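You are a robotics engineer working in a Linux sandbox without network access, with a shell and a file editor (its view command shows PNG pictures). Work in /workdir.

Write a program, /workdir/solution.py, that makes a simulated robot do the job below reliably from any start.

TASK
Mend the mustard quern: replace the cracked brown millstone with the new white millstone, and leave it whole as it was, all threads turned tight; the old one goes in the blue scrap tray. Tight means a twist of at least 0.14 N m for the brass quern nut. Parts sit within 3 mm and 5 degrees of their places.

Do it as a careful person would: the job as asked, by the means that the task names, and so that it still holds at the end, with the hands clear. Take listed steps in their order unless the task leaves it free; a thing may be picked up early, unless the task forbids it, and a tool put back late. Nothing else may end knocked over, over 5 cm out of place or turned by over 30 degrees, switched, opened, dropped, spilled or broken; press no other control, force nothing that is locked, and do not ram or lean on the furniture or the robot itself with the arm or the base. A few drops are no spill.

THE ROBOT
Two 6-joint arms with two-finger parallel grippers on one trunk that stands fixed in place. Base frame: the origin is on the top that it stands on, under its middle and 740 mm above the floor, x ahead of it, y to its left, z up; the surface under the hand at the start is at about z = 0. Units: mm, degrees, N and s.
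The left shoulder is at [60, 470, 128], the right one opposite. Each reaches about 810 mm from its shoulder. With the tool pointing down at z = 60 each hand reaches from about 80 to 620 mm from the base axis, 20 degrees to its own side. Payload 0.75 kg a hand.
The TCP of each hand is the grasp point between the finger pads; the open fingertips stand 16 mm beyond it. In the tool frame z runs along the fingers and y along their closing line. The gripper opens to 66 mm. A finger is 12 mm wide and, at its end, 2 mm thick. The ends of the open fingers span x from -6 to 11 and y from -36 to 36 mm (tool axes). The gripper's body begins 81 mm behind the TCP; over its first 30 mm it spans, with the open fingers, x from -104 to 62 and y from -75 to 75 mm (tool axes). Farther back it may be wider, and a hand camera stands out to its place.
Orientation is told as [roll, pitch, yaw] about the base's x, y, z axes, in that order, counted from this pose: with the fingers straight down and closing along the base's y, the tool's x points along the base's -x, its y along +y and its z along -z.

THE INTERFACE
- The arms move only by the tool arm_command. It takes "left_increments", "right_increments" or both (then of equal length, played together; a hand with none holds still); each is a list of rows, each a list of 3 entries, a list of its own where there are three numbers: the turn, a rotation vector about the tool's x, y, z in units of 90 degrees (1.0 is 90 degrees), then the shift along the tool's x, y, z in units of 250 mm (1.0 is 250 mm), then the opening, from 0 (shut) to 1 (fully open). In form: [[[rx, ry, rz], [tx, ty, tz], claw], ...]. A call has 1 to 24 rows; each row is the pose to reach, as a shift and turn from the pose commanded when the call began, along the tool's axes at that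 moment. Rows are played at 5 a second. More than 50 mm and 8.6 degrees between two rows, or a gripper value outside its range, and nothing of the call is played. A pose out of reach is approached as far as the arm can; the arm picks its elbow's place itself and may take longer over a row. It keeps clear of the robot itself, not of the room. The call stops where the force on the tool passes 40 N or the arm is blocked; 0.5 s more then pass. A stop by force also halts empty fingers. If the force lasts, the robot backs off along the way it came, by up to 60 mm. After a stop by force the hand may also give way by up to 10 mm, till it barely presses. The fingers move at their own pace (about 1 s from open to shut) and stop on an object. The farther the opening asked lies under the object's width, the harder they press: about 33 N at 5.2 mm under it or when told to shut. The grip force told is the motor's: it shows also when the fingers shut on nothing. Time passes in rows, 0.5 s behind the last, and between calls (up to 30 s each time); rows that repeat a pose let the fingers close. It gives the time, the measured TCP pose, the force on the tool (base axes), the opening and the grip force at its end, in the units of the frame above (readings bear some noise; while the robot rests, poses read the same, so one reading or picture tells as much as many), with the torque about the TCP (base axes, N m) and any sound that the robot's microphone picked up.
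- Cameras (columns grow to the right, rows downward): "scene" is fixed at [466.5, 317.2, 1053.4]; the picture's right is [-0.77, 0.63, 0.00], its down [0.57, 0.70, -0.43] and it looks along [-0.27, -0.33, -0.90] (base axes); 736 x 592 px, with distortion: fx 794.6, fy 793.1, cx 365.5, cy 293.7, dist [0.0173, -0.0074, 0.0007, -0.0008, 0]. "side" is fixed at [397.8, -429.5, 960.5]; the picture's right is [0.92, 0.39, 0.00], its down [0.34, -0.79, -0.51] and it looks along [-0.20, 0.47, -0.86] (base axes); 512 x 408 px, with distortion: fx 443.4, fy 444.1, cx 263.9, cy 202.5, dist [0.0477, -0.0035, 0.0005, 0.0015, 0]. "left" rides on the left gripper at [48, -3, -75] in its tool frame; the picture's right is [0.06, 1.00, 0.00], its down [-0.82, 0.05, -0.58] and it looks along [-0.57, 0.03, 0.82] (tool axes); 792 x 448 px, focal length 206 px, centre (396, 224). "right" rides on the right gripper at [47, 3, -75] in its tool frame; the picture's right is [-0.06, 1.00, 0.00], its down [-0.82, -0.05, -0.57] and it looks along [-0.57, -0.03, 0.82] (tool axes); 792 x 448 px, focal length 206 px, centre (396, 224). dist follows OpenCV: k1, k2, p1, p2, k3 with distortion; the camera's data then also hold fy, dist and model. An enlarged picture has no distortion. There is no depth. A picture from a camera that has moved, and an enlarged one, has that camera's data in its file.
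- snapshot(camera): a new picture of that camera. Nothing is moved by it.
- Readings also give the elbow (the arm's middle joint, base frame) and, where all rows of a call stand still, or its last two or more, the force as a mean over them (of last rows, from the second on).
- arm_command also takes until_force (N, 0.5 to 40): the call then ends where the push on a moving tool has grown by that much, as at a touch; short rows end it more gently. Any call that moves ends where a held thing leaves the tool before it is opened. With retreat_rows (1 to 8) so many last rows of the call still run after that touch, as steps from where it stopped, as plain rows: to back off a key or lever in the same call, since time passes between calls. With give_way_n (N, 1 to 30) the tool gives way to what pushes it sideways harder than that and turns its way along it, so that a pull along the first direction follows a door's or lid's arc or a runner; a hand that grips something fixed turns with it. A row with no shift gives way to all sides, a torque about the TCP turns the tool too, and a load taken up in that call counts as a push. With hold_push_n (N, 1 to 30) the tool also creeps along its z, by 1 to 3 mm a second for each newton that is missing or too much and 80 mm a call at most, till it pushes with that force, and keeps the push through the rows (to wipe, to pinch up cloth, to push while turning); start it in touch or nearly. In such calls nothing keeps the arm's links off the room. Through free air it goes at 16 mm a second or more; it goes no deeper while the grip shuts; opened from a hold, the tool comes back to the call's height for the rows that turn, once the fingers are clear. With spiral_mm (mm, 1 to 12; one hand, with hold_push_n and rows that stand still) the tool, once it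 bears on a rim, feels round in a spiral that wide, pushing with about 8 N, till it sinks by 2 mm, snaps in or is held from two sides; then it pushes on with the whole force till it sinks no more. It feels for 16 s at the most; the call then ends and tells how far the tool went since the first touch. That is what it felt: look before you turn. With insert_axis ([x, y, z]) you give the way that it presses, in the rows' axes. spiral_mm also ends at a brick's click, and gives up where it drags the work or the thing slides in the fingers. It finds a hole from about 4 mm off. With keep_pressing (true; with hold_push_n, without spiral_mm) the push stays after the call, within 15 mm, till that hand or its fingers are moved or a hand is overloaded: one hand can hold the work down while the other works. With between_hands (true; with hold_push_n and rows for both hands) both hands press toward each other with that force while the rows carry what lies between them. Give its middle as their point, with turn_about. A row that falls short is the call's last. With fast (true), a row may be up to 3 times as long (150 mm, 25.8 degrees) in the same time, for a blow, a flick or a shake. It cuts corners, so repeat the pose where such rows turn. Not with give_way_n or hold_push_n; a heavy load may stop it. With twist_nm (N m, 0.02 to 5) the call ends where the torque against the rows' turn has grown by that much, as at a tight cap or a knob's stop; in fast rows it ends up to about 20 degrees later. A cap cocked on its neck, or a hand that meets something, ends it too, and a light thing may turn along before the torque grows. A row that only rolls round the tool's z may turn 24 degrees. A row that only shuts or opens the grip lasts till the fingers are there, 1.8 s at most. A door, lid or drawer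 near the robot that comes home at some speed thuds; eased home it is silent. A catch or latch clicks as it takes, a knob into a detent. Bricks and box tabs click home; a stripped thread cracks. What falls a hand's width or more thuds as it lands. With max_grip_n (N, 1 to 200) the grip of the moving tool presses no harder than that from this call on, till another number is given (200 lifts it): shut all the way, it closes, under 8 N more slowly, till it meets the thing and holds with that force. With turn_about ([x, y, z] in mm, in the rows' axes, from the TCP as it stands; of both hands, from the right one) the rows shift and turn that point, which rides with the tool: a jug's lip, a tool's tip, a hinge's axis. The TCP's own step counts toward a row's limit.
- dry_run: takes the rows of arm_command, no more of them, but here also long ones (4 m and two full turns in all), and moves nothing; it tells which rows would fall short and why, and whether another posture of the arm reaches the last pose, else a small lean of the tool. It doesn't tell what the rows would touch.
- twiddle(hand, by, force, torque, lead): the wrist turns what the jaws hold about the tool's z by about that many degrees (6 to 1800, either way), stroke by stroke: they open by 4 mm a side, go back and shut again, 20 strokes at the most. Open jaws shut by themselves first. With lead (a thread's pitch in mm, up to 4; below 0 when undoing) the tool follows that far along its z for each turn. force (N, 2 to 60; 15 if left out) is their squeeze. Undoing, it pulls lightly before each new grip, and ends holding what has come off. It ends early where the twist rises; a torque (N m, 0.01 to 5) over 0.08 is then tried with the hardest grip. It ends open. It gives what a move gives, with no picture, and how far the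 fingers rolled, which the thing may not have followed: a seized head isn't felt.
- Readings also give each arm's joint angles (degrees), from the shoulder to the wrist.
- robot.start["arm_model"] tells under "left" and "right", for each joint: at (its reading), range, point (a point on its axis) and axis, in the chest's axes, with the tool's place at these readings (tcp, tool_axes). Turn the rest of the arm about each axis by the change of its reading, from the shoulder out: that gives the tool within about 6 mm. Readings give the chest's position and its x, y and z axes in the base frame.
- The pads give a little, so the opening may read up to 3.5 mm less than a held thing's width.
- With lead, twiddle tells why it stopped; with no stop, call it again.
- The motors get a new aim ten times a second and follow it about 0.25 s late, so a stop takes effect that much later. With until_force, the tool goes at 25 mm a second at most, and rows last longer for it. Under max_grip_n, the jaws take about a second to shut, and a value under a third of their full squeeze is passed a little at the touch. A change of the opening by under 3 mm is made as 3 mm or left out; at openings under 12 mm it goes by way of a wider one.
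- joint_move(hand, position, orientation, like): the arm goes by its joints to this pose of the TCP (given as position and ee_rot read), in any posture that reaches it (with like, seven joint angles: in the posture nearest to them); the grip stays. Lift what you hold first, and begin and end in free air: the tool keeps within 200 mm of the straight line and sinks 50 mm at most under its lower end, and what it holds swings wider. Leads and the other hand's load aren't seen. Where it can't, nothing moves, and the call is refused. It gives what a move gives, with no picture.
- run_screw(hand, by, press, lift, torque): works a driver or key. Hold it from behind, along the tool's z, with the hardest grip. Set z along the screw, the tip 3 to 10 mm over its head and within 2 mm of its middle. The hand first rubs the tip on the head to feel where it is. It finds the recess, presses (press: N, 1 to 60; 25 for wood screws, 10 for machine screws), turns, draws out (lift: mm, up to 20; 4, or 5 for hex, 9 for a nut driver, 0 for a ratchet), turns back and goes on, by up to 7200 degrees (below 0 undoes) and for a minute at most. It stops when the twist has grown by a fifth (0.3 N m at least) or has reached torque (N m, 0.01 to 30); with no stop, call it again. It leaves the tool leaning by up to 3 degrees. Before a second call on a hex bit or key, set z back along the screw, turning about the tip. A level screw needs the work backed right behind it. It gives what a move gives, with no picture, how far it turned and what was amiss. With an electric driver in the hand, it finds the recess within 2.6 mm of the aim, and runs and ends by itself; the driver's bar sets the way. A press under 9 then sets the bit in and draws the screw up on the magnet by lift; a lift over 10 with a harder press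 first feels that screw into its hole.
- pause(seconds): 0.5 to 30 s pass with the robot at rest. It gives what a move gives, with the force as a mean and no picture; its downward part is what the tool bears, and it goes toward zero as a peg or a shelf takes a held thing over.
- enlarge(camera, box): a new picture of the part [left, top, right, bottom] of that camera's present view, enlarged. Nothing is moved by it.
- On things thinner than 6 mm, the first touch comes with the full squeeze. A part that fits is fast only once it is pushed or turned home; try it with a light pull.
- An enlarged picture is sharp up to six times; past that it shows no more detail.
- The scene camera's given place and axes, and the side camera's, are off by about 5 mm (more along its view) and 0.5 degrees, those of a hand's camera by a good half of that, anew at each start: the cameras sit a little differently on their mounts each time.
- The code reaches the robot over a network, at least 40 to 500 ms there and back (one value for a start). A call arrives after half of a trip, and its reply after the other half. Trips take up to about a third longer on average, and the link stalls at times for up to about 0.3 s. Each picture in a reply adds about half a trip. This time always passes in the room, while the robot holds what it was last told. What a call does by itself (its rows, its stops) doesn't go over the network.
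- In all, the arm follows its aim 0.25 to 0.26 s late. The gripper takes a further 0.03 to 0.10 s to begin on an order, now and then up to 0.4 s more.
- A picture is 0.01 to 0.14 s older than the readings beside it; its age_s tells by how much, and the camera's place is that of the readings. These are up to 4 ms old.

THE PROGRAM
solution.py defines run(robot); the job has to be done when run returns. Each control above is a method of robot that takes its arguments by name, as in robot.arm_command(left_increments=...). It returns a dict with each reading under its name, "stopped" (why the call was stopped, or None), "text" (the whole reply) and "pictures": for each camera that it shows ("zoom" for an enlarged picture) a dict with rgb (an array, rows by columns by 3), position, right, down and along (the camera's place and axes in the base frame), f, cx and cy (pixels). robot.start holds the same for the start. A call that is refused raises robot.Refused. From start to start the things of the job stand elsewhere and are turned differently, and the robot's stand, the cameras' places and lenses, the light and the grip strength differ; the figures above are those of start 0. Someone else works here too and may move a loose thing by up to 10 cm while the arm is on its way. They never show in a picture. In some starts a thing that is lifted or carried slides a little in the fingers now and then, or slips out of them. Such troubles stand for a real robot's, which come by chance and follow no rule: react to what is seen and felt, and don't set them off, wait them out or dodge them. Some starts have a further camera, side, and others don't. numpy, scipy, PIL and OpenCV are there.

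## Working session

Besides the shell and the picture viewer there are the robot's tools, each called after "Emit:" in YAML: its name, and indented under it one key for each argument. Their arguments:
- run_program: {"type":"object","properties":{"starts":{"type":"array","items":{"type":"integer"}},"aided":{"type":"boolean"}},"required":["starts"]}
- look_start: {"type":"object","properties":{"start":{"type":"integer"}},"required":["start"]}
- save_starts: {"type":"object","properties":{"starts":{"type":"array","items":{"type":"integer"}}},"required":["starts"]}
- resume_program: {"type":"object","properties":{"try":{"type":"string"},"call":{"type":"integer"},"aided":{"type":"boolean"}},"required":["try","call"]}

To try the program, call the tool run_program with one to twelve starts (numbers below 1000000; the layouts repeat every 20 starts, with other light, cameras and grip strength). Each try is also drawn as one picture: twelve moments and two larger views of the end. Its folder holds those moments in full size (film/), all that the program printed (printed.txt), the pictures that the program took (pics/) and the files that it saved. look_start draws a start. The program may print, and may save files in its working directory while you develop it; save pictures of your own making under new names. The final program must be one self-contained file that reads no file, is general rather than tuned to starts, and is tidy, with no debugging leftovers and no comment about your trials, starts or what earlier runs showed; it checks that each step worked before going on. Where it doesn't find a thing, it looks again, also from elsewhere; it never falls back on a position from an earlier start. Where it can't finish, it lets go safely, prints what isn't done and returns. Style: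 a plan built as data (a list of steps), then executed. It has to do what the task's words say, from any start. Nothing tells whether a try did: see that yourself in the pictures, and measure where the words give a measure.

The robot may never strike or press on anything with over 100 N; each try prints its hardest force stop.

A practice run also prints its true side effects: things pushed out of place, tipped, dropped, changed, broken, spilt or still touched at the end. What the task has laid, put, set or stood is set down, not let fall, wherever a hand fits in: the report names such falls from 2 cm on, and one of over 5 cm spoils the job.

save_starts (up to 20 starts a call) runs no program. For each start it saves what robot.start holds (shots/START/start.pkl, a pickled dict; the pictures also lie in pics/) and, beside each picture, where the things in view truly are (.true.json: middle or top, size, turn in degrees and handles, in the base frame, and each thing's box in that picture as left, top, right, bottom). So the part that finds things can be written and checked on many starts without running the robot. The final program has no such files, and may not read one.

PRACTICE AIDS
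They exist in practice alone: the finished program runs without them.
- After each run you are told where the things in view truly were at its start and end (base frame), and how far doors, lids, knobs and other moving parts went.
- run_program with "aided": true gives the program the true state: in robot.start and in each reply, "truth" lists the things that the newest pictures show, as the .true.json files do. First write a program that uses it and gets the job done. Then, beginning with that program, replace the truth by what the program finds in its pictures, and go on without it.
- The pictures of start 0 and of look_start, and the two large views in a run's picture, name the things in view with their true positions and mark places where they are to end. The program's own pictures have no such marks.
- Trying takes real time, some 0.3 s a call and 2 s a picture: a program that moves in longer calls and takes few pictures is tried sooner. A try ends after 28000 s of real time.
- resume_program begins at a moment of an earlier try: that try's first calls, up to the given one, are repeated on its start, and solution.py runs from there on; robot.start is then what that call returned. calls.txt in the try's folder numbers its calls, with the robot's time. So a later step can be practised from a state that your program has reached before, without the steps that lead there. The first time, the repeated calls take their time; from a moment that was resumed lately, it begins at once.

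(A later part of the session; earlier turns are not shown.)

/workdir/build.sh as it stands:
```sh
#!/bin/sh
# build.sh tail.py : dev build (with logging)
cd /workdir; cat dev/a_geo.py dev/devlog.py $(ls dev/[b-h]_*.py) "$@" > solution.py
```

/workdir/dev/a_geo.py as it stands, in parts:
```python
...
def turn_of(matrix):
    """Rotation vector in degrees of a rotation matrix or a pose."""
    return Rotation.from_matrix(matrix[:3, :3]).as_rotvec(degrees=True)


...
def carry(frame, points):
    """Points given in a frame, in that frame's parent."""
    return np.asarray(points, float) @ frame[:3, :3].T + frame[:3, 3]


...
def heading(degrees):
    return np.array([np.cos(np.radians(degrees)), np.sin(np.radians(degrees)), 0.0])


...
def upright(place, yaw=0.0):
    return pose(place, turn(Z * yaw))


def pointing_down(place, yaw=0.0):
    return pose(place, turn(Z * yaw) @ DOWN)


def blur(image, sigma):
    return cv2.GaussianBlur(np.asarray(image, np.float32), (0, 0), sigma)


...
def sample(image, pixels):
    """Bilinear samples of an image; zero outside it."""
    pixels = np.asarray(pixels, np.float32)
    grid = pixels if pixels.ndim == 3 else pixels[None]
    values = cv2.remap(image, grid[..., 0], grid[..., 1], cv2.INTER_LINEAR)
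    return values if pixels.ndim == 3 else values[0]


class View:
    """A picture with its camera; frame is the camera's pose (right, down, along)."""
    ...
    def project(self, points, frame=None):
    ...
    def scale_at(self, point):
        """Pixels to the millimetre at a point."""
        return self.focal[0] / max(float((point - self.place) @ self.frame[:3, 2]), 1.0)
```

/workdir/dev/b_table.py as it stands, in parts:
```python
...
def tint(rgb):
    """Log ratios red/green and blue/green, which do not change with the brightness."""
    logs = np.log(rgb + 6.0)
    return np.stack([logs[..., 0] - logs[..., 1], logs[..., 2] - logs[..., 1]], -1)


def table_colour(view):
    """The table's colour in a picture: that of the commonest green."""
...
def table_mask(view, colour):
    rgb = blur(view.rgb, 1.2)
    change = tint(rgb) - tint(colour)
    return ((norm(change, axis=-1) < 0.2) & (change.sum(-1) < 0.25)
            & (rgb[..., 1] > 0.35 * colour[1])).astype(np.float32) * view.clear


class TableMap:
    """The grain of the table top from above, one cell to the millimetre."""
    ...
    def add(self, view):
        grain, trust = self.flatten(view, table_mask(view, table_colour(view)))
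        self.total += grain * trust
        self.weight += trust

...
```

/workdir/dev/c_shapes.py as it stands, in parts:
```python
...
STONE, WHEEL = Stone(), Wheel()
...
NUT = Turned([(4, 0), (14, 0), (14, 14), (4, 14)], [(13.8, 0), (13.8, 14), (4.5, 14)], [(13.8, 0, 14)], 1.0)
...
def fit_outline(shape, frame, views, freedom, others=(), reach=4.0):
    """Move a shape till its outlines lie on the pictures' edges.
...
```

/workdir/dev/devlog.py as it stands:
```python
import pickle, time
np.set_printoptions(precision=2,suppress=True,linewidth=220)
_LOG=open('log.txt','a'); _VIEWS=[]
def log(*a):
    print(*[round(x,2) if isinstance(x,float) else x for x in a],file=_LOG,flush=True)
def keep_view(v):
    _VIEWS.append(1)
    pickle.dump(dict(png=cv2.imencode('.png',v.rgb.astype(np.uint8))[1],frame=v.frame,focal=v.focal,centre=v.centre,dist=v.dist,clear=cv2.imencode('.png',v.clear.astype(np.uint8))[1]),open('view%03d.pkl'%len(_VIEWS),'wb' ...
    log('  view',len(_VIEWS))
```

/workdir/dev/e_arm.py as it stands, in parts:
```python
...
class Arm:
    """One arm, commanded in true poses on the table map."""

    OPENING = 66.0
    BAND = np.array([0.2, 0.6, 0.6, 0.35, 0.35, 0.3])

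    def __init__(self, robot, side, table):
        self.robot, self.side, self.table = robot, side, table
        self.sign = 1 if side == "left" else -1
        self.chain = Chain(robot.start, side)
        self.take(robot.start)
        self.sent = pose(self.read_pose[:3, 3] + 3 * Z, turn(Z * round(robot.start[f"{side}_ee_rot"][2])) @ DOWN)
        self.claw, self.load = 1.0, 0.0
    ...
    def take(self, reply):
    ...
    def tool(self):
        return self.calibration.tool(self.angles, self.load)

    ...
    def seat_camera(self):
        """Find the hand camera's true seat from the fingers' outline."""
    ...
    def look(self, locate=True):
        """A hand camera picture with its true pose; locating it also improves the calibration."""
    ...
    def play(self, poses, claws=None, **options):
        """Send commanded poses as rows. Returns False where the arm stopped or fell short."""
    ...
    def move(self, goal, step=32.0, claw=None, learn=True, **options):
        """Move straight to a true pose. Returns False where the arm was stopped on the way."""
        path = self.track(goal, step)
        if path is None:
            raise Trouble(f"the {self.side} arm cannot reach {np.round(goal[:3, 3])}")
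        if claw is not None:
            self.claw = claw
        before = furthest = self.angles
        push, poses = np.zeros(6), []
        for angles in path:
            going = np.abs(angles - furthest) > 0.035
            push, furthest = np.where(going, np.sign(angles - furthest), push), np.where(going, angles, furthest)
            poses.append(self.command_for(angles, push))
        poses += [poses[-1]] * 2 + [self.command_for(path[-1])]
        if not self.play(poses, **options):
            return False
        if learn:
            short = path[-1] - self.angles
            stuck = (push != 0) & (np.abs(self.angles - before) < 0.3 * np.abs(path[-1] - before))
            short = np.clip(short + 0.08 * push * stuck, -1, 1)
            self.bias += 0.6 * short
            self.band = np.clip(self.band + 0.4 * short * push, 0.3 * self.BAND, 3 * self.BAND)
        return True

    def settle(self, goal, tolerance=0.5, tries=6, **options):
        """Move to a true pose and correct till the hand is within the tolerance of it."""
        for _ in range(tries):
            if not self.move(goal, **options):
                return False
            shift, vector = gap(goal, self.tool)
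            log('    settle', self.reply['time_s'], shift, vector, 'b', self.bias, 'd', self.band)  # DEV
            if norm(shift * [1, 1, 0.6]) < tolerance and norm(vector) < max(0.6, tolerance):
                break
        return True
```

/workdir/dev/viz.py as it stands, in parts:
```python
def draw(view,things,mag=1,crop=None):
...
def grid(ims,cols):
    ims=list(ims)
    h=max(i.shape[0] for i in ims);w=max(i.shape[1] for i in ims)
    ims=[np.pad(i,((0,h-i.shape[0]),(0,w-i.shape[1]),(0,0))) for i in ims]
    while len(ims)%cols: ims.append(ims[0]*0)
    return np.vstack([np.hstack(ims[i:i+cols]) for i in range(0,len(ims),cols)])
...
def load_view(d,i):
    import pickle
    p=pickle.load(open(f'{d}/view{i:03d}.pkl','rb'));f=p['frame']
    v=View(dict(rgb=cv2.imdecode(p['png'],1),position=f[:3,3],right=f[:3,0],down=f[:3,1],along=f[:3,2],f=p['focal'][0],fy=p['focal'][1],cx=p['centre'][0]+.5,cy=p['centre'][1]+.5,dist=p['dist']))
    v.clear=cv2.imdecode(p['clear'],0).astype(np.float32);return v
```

View /tmp/m.png

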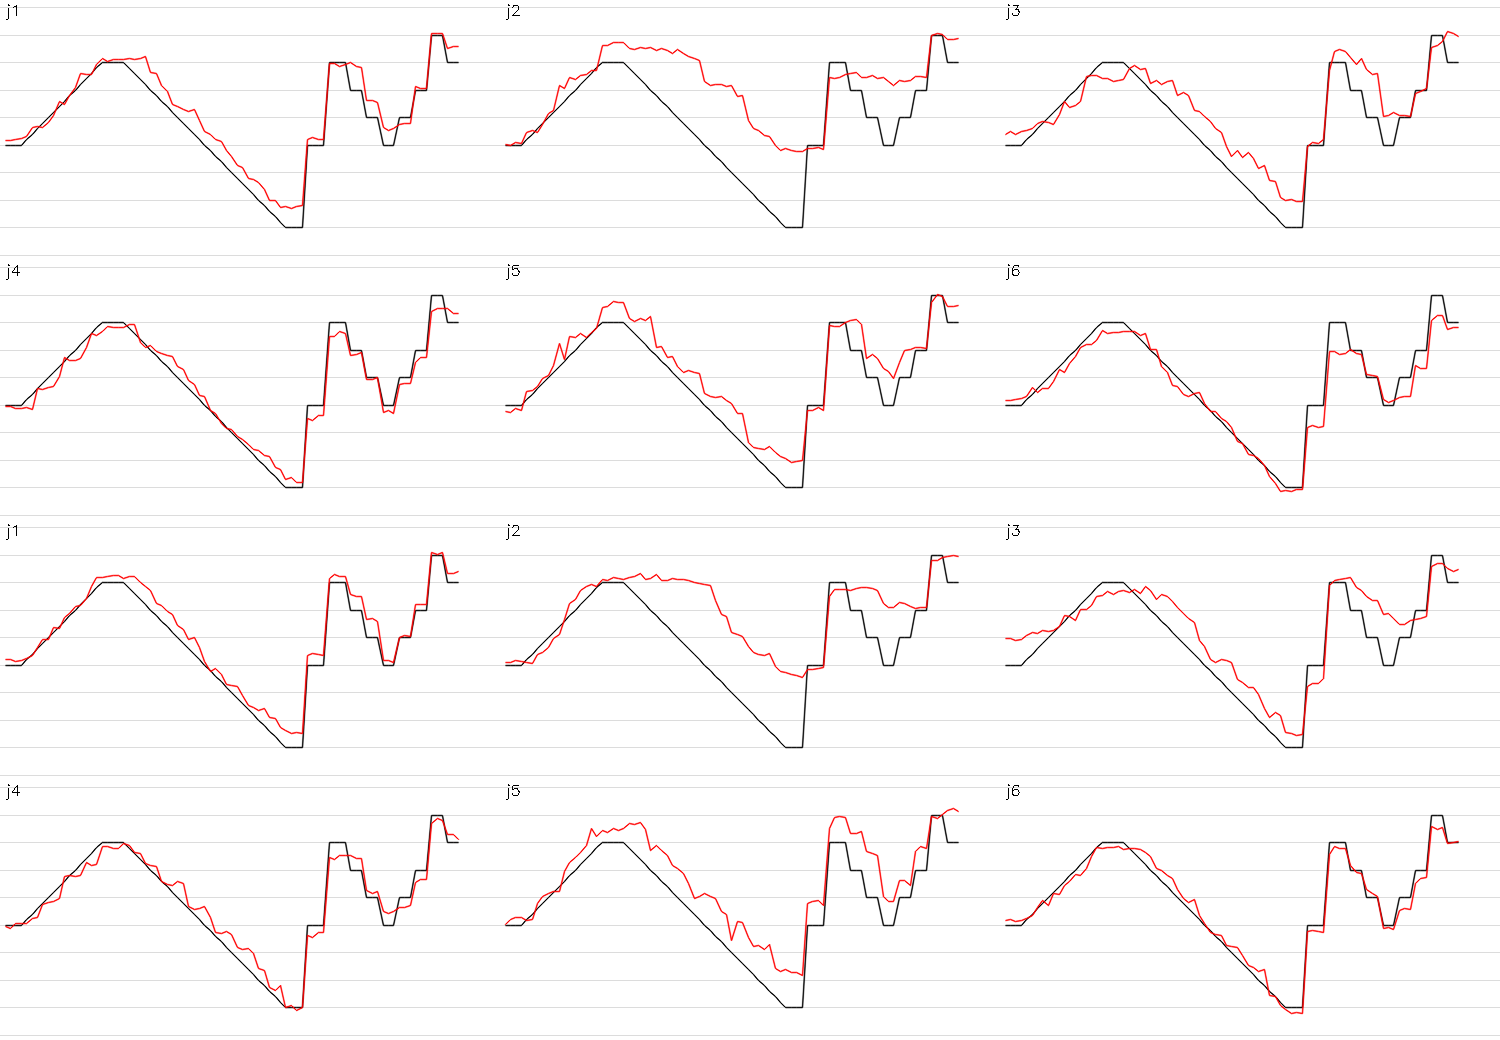

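```bash
cd /workdir
python3 - <<'E'
s=open('dev/e_arm.py').read()
s=s.replace("BAND = np.array([0.2, 0.6, 0.6, 0.35, 0.35, 0.3])","BAND = np.array([0.18, 0.65, 0.35, 0.12, 0.25, 0.12])")
s=s.replace("> 0.035","> 0.07")
s=s.replace('''            stuck = (push != 0) & (np.abs(self.angles - before) < 0.3 * np.abs(path[-1] - before))
            short = np.clip(short + 0.08 * push * stuck, -1, 1)
            self.bias += 0.6 * short
            self.band = np.clip(self.band + 0.4 * short * push, 0.3 * self.BAND, 3 * self.BAND)
''','''            self.bias += 0.5 * short
            self.band = np.clip(self.band + 0.15 * short * push, 0.6 * self.BAND, 3 * self.BAND)
''').replace("short = path[-1] - self.angles","short = np.clip(path[-1] - self.angles, -1.5, 1.5)").replace("before = furthest = self.angles","furthest = self.angles")
s=s.replace("tolerance=0.5, tries=6","tolerance=0.9, tries=5").replace("'b', self.bias, 'd', self.band","'F', self.force, 'b', self.bias")
s+='''
    def grip(self, opening, **options):
        """Open or shut the fingers where the hand is."""
        self.claw = opening / self.OPENING
        self.play([self.sent] * 3, **options)
'''
open('dev/e_arm.py','w').write(s)
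E
cat > dev/f_find.py <<'E'


# ---------------------------------------------------------------- finding things by colour

def above(values, limit, softness=0.08):
    return np.clip((values - limit) / (2 * softness) + 0.5, 0, 1)


def colour_maps(view):
    """How much each pixel looks like each colour, judged against the table's own."""
    if not hasattr(view, "maps"):
        colour, rgb = table_colour(view), blur(view.rgb, 0.7)
        warm, cool = np.moveaxis(tint(rgb) - tint(colour), -1, 0)
        light = np.log((rgb[..., 1] + 6) / (colour[1] + 6))
        grey = above(warm, 0.09, 0.04) * above(-warm, -0.42) * above(cool, 0.02, 0.04) * above(-cool, -0.4)
        view.maps = {
            "table": table_mask(view, colour),
            "red": above(warm, 0.72, 0.12) * above(cool, -0.32),
            "yellow": above(warm, 0.14) * above(-cool, 0.28),
            "brown": above(warm, 0.33) * above(-warm, -0.85) * above(cool, -0.4) * above(-cool, -0.12),
            "white": grey * above(light, 0.12, 0.12),
            "black": grey * above(-light, 0.45, 0.15),
            "blue": above(cool - warm, 0.45, 0.12) * above(cool, 0.3),
        }
        view.maps = {name: np.asarray(values, np.float32) for name, values in view.maps.items()}
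    return view.maps


def plan_view(view, image, height, low, high, cell):
    """An image of the view resampled on a level grid; also the grid's points and what of it is seen."""
    x, y = np.meshgrid(np.arange(low[0], high[0], cell), np.arange(low[1], high[1], cell), indexing="ij")
    points = np.stack([x, y, np.full_like(x, height)], -1).astype(float)
    pixels = view.project(points)
    seen = (sample(view.clear, pixels) > 0.99).astype(np.float32)
    return sample(image, pixels) * seen, points, seen


def find_round(view, rings, foot, low, high):
    """The place where rings of colour fit best, and their fit (1 is perfect).

    rings: (colour, inner radius, outer radius, height above the foot, weight).
    """
    cell, total, maps = 2.0, 0.0, colour_maps(view)
    for colour, inner, outer, height, weight in rings:
        values, points, seen = plan_view(view, maps[colour], foot + height, np.subtract(low, 70), np.add(high, 70), cell)
        radii = np.hypot(*np.ogrid[-35:36, -35:36]) * cell
        kernel = ((radii >= inner) & (radii <= outer)).astype(np.float32)
        kernel /= kernel.sum()
        share = np.maximum(cv2.filter2D(seen, -1, kernel, borderType=cv2.BORDER_CONSTANT), 0.7 if weight > 0 else 0.3)
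        total = total + weight * cv2.filter2D(values, -1, kernel, borderType=cv2.BORDER_CONSTANT) / share
    total = blur(total, 0.8)[35:-35, 35:-35]
    best = np.unravel_index(np.argmax(total), total.shape)
    return np.array([*points[35:-35, 35:-35][best][:2], foot]), float(total[best])


def wheel_yaw(view, frame):
    """The direction of the wheel's knob from the spokes' red and the knob's pale wood."""
    angles = np.arange(0.0, 360.0, 1.5)
    out = np.stack([heading(a) for a in angles])[:, None]
    maps = colour_maps(view)

    def mean_along(colour, offsets):
        pixels = view.project(carry(frame, offsets))
        seen = sample(view.clear, pixels)
        return ((sample(maps[colour], pixels) * seen).sum(1) + 0.15) / (seen.sum(1) + 1)

    spokes = mean_along("red", out * np.arange(22.0, 44.0, 2)[:, None] + Z * WHEEL.LEVEL)
    spokes = (spokes + np.roll(spokes, 80) + np.roll(spokes, 160)) / 3
    stem = out * WHEEL.RIM + np.arange(38.0, 63.0, 3)[:, None] * Z
    knob = 1 - np.minimum(1, mean_along("red", stem) + mean_along("table", stem) + mean_along("blue", stem)
                          + mean_along("black", stem) + 0.7 * mean_along("yellow", stem))
    first = int(np.argmax(spokes[:80] + 0.5 * (np.roll(spokes, 1) + np.roll(spokes, -1))[:80]))
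    return angles[first::80], knob[first::80]


WHEEL_RINGS = [("red", 48, 53, 30, 1.0), ("red", 59, 64, 30, -0.6), ("red", 36, 42, 30, -0.4)]
NUT_RINGS = [("yellow", 5, 12, 14, 0.7), ("table", 24, 32, 4, 0.3), ("yellow", 19, 30, 14, -0.6)]
COVER_RINGS = [("yellow", 38, 51, 45, 0.6), ("yellow", 20, 34, 70, 0.4), ("yellow", 60, 68, 30, -0.7)]
WHITE_RINGS = [("white", 30, 47, 26, 0.85), ("black", 0, 11, 40, 0.15), ("white", 56, 68, 26, -0.9)]
BROWN_RINGS = [("brown", 30, 47, 26, 0.85), ("black", 0, 11, 40, 0.15), ("brown", 54, 62, 26, -0.3)]
E
cat > dev/x4.py <<'E'
def run(robot):
    T={t['name']:t for t in robot.start['truth']}
    q=np.array(T['brass quern nut']['centre']);q[2]=0
    side='left' if q[1]>0 else 'right'
    M=TableMap()
    arms={h:Arm(robot,h,M) for h in ('left','right')}
    for a in arms.values(): a.move(pointing_down([330,a.sign*440,290]))
    sc=View(robot.snapshot(camera='scene')['pictures']['scene'])
    for x in (0,368):
        for y in (0,296):
            M.add(View(robot.enlarge(camera='scene',box=[x,y,x+368,y+296])['pictures']['zoom']))
    a=arms[side];sg=a.sign
    def txt(t):
        r=a.reply;log(t,r['time_s'],'tool',a.tool[:3,3],'w',a.width,r[side+'_gripper_force'],'F',a.force,r[side+'_ft_torque'],r['stopped'],[l for l in r['text'].split('\n') if not l.startswith(('left_','right_','chest','time'))])
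    def zoom(p,half=75):
        c=sc.project(p);h=half*sc.scale_at(p)
        v=View(robot.enlarge(camera='scene',box=[int(c[0]-h*1.24),int(c[1]-h),int(c[0]+h*1.24),int(c[1]+h)])['pictures']['zoom']);keep_view(v);return v
    def truth():
        r=robot.snapshot(camera='scene');log('TRUTH',[(t['name'][:9],t['centre'],t['yaw'],t['tilt']) for t in r['truth'] if 'centre' in t and 'leaf' not in t['name'] and 'tray' not in t['name']])
    q,s=find_round(sc,WHEEL_RINGS,90,[60,-300],[450,300]);log('wheel',q,s);q[2]=0
    a.move(pointing_down(q+[100,sg*200,200]));a.seat_camera();a.look()
    a.move(pointing_down(q+[100,sg*200,100],-sg*50));a.look()
    a.move(pointing_down(q+[100,sg*200,200]))
    a.move(pointing_down(q+[0,0,200]),claw=44/66);a.look()
    a.settle(pointing_down(q+[0,0,180]));v=a.look()
    N,s=fit_outline(NUT,upright(q+126*Z),[v],[5,5,1,0,0,0],reach=6);log('nut',N[:3,3],s);q=N[:3,3]*[1,1,0]
    ang,kn=wheel_yaw(v,upright(q+90*Z));log(ang,kn)
    W,s=fit_outline(WHEEL,upright(q+90*Z,ang[np.argmax(kn)]),[v],[1,1,1,0,0,4],[(NUT,N)]);log('wheel',W[:3,3],turn_of(W),s)
    a.settle(pointing_down(q+[0,0,165]));a.settle(pointing_down(q+[0,0,144]),tries=2);txt('at nut');a.look()
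    for i in range(4):
        a.take(robot.twiddle(hand=side,by=-720,force=25,lead=-1.25));txt('twiddle');log(a.reply[side+'_ee_rot']);truth()
        if a.width<30: break
    a.look();zoom(q+120*Z)
E
./build.sh dev/x4.py
```

```text
(no output)
```

Emit:
run_program:
  starts: [0]
  aided: true

```text
start 0: the program ran to its end; ended at 307 s after 33 calls; force stops 0; side effects: none; picture: runs/008_start0/film.png
truly, at the start (base frame, mm): new white millstone middle [147.0, -279.0, 21.0], turned 156.0 degrees; yellow stone cover middle [182.0, -70.0, 73.0], turned 90.0 degrees; red hand wheel middle [182.0, -69.0, 122.0], turned 90.0 degrees; brass quern nut middle [182.0, -70.0, 133.0], turned 90.0 degrees; quern scrap top [233.0, 105.0, 4.0], turned 60.0 degrees
truly, at the end (base frame, mm): new white millstone middle [147.0, -279.0, 21.0], turned 156.0 degrees; yellow stone cover middle [182.0, -70.0, 73.0], turned 90.0 degrees; red hand wheel middle [184.0, -70.0, 122.0], turned -20.0 degrees; brass quern nut middle [185.0, -77.0, 141.0], turned -12.0 degrees; cracked brown millstone middle [182.0, -70.0, 69.0], turned 90.0 degrees; quern scrap top [233.0, 105.0, 4.0], turned 60.0 degrees; blue scrap tray middle [233.0, 105.0, 15.0], turned 60.0 degrees; quern leaflet middle [-166.0, 38.0, 133.0], turned 89.0 degrees
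```

```bash
cd /workdir && d=$(ls -d runs/*|tail -1); sed 's/  */ /g' $d/log.txt | head -64
```

```text
wheel [190. -74. 90.] 0.72
seat right [ 0.64 0.64 -0.59] [ 0.2 -0.05 0.02] 1.0
 look right news [18.73 -4.55 -0.29 -5.92 0.63 0.56] 5.41 [363. 1. 0.41 0.82] rest [ 0.01 -0. 0.01] [-0.01 0. 0. ]
 view 1
 look right news [ 0.09 -1.1 0.45 0.07 0.03 -0.21] 3.46 [336. 0.99 0.41 0.81] rest [ 0.12 -0.24 0.12] [-0.02 -0.01 -0.06]
 view 2
 look right news [-3.4 -2.68 -0.5 -0.11 0.51 0.04] 6.51 [342. 0.95 0.44 0.79] rest [-0.1 -0.06 -0.13] [ 0. 0.1 -0.01]
 view 3
 settle 26.0 [ 0.29 1.05 -0.45] [-0.06 -0.03 -0.19] F [ 0.4 -1.2 -0.3] b [-0.08 -0.56 -0.24 0.05 -0.35 0.02]
 settle 27.4 [ 0.14 -0.16 -1.36] [-0.27 -0.12 0.02] F [0.4 1.5 0.3] b [-0.11 -0.64 -0.26 0.14 -0.37 -0.01]
 look right news [ 0.56 0.11 -0.25 0.03 0.09 -0.02] 2.05 [316. 1. 0.56 0.81] rest [ 0.17 0.07 -0.19] [ 0.02 0.05 -0.01]
 view 4
nut [191.85 -73.25 124.73] 0.97
[ 90. 210. 330.] [0.86 0.18 0.03]
wheel [191.99 -73.04 89.32] [-0. -0. 90.56] 0.83
 settle 29.9 [-0.59 1.09 0.49] [ 0.26 -0. 0.27] F [-0.3 0.6 -0.4] b [-0.15 -0.63 -0.22 0.11 -0.29 0.09]
 settle 31.2 [ 0.28 -0.22 -0.74] [ 0.07 0.08 -0.12] F [1.3 2.9 0.5] b [-0.11 -0.62 -0.32 0.06 -0.18 0.08]
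 settle 33.3 [ 0.55 -0.53 0.95] [ 0.09 0.02 -0.1 ] F [-0.4 1.2 0.5] b [-0.05 -0.54 -0.34 0.04 -0.2 0.09]
 settle 34.7 [-0.77 -0.13 0.59] [ 0. -0.11 -0.09] F [-0.3 0.9 1.6] b [-0.12 -0.48 -0.35 0.09 -0.22 -0.04]
at nut 34.7 tool [191.08 -73.37 144.59] w 43.9 0.1 F [-0.3 0.9 1.6] [-0.08, -0.05, -0.03] None ["right joints allow a turn about the tool's z of: [100.0, -250.0]"]
 look right news [ 0.09 -0.2 -0.17 0.04 0.05 -0.01] 0.75 [234. 1. 0.55 0.78] rest [ 0. -0.06 -0.16] [ 0.03 0.03 -0.01]
 view 5
twiddle 97.2 tool [191.1 -73.25 144.02] w 42.2 0.1 F [-0.2 0. -0.1] [-0.04, 0.04, -0.03] None ['fingers rolled: -623.0', 'strokes: 6']
[-4.7, 2.1, -131.0]
TRUTH [('new white', [147.0, -279.0, 21.0], 156.0, 0), ('yellow st', [182.0, -70.0, 73.0], 90.0, 0), ('red hand ', [182.0, -71.0, 122.0], -107.0, 0), ('brass que', [182.0, -70.0, 135.0], -20.0, 0), ('cracked b', [182.0, -70.0, 69.0], 90.0, 0)]
twiddle 160.7 tool [192. -72.53 143.09] w 39.1 0.1 F [0. 0.5 0.5] [-0.08, 0.02, 0.0] None ['fingers rolled: -710.0', 'strokes: 5']
[-4.8, 1.1, -142.8]
TRUTH [('new white', [147.0, -279.0, 21.0], 156.0, 0), ('yellow st', [182.0, -70.0, 73.0], 90.0, 0), ('red hand ', [182.0, -71.0, 122.0], -107.0, 0), ('brass que', [182.0, -70.0, 138.0], -30.0, 0), ('cracked b', [182.0, -70.0, 69.0], 90.0, 0)]
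twiddle 231.6 tool [190.73 -73.43 144.81] w 59.3 0.0 F [-1.1 0.5 0.1] [-0.05, 0.03, 0.02] None ['fingers rolled: -720.0', 'strokes: 5']
[-4.5, 0.9, -141.4]
TRUTH [('new white', [147.0, -279.0, 21.0], 156.0, 0), ('yellow st', [182.0, -70.0, 73.0], 90.0, 0), ('red hand ', [183.0, -70.0, 122.0], -17.0, 0), ('brass que', [182.0, -70.0, 140.0], -29.0, 0), ('cracked b', [182.0, -70.0, 69.0], 90.0, 0)]
twiddle 305.7 tool [192.91 -74.82 146.64] w 59.3 0.0 F [-0.4 -0.3 0.4] [-0.03, 0.03, 0.01] None ['fingers rolled: -720.0', 'strokes: 5']
[-4.1, 1.0, -134.2]
TRUTH [('new white', [147.0, -279.0, 21.0], 156.0, 0), ('yellow st', [182.0, -70.0, 73.0], 90.0, 0), ('red hand ', [184.0, -70.0, 122.0], -20.0, 0), ('brass que', [185.0, -77.0, 141.0], -12.0, 51), ('cracked b', [182.0, -70.0, 69.0], 90.0, 0)]
 look right news [ 0.23 -0.27 -0.43 -0.28 0.09 -0.08] 4.4 [275. 0.96 0.38 0.79] rest [-0.04 -0.15 -0.13] [-0.08 0.02 -0.07]
 view 6
 view 7
```

```bash
cd /workdir
cat > sv.py <<'E'
import sys
for f in ('a_geo','b_table','c_shapes','viz'): exec(open(f'/workdir/dev/{f}.py').read())
# sv.py run cols n[:x0,y0,x1,y1[:mag]] ...  -> /tmp/m.png
ims=[]
for a in sys.argv[3:]:
    a=a.split(':');v=load_view(sys.argv[1],int(a[0]));im=draw(v,[])
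    if len(a)>1 and a[1]: x0,y0,x1,y1=map(int,a[1].split(','));im=im[y0:y1,x0:x1]
    if len(a)>2: im=cv2.resize(im,None,fx=float(a[2]),fy=float(a[2]),interpolation=cv2.INTER_CUBIC)
    im=np.ascontiguousarray(im);cv2.putText(im,a[0],(3,14),0,.5,(0,255,255));ims.append(im)
cv2.imwrite('/tmp/m.png',grid(ims,int(sys.argv[2])))
E
python3 sv.py runs/008_start0 3 5:250,40,560,320:1.7 6:250,40,560,320:1.7 7::0.8; ls runs/008_start0/film
```

```text
00_0s.png
01_6s.png
02_11s.png
03_20s.png
04_26s.png
05_97s.png
06_97s.png
07_161s.png
08_232s.png
09_232s.png
10_306s.png
11_307s.png
```

View /tmp/m.png

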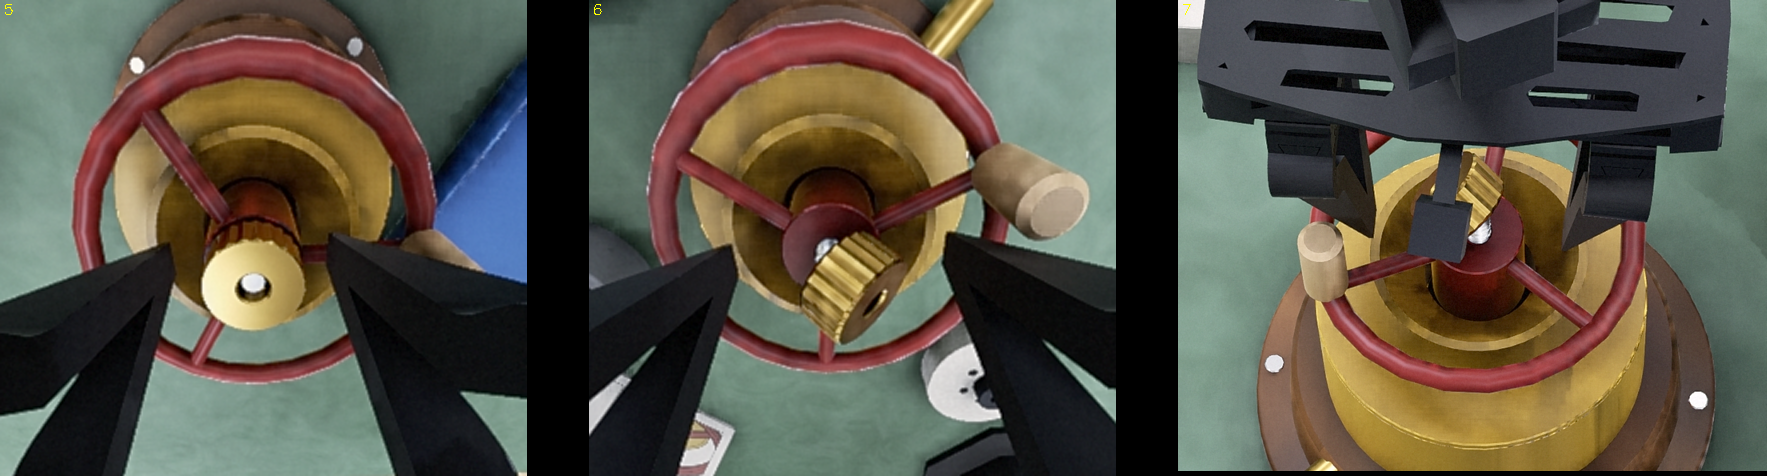

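```bash
cd /workdir; ls; ls dev runs; wc -l dev/*.py
```

```text
build.sh
dev
mont.py
pics
runs
shots
solution.py
start0
sv.py
dev:
a_geo.py
b_table.py
base0.py
c_shapes.py
d_kin.py
devlog.py
e1.py
e2.py
e_arm.py
f_find.py
viz.py
x3.py
x4.py

runs:
002_start14
003_start0
004_start0
004_start2
004_start26
005_start0
006_start0
007_start0
007_start2
008_start0
  136 dev/a_geo.py
  127 dev/b_table.py
   29 dev/base0.py
  227 dev/c_shapes.py
  117 dev/d_kin.py
    9 dev/devlog.py
   17 dev/e1.py
   29 dev/e2.py
  157 dev/e_arm.py
   80 dev/f_find.py
   37 dev/viz.py
   11 dev/x3.py
   33 dev/x4.py
 1009 total
```

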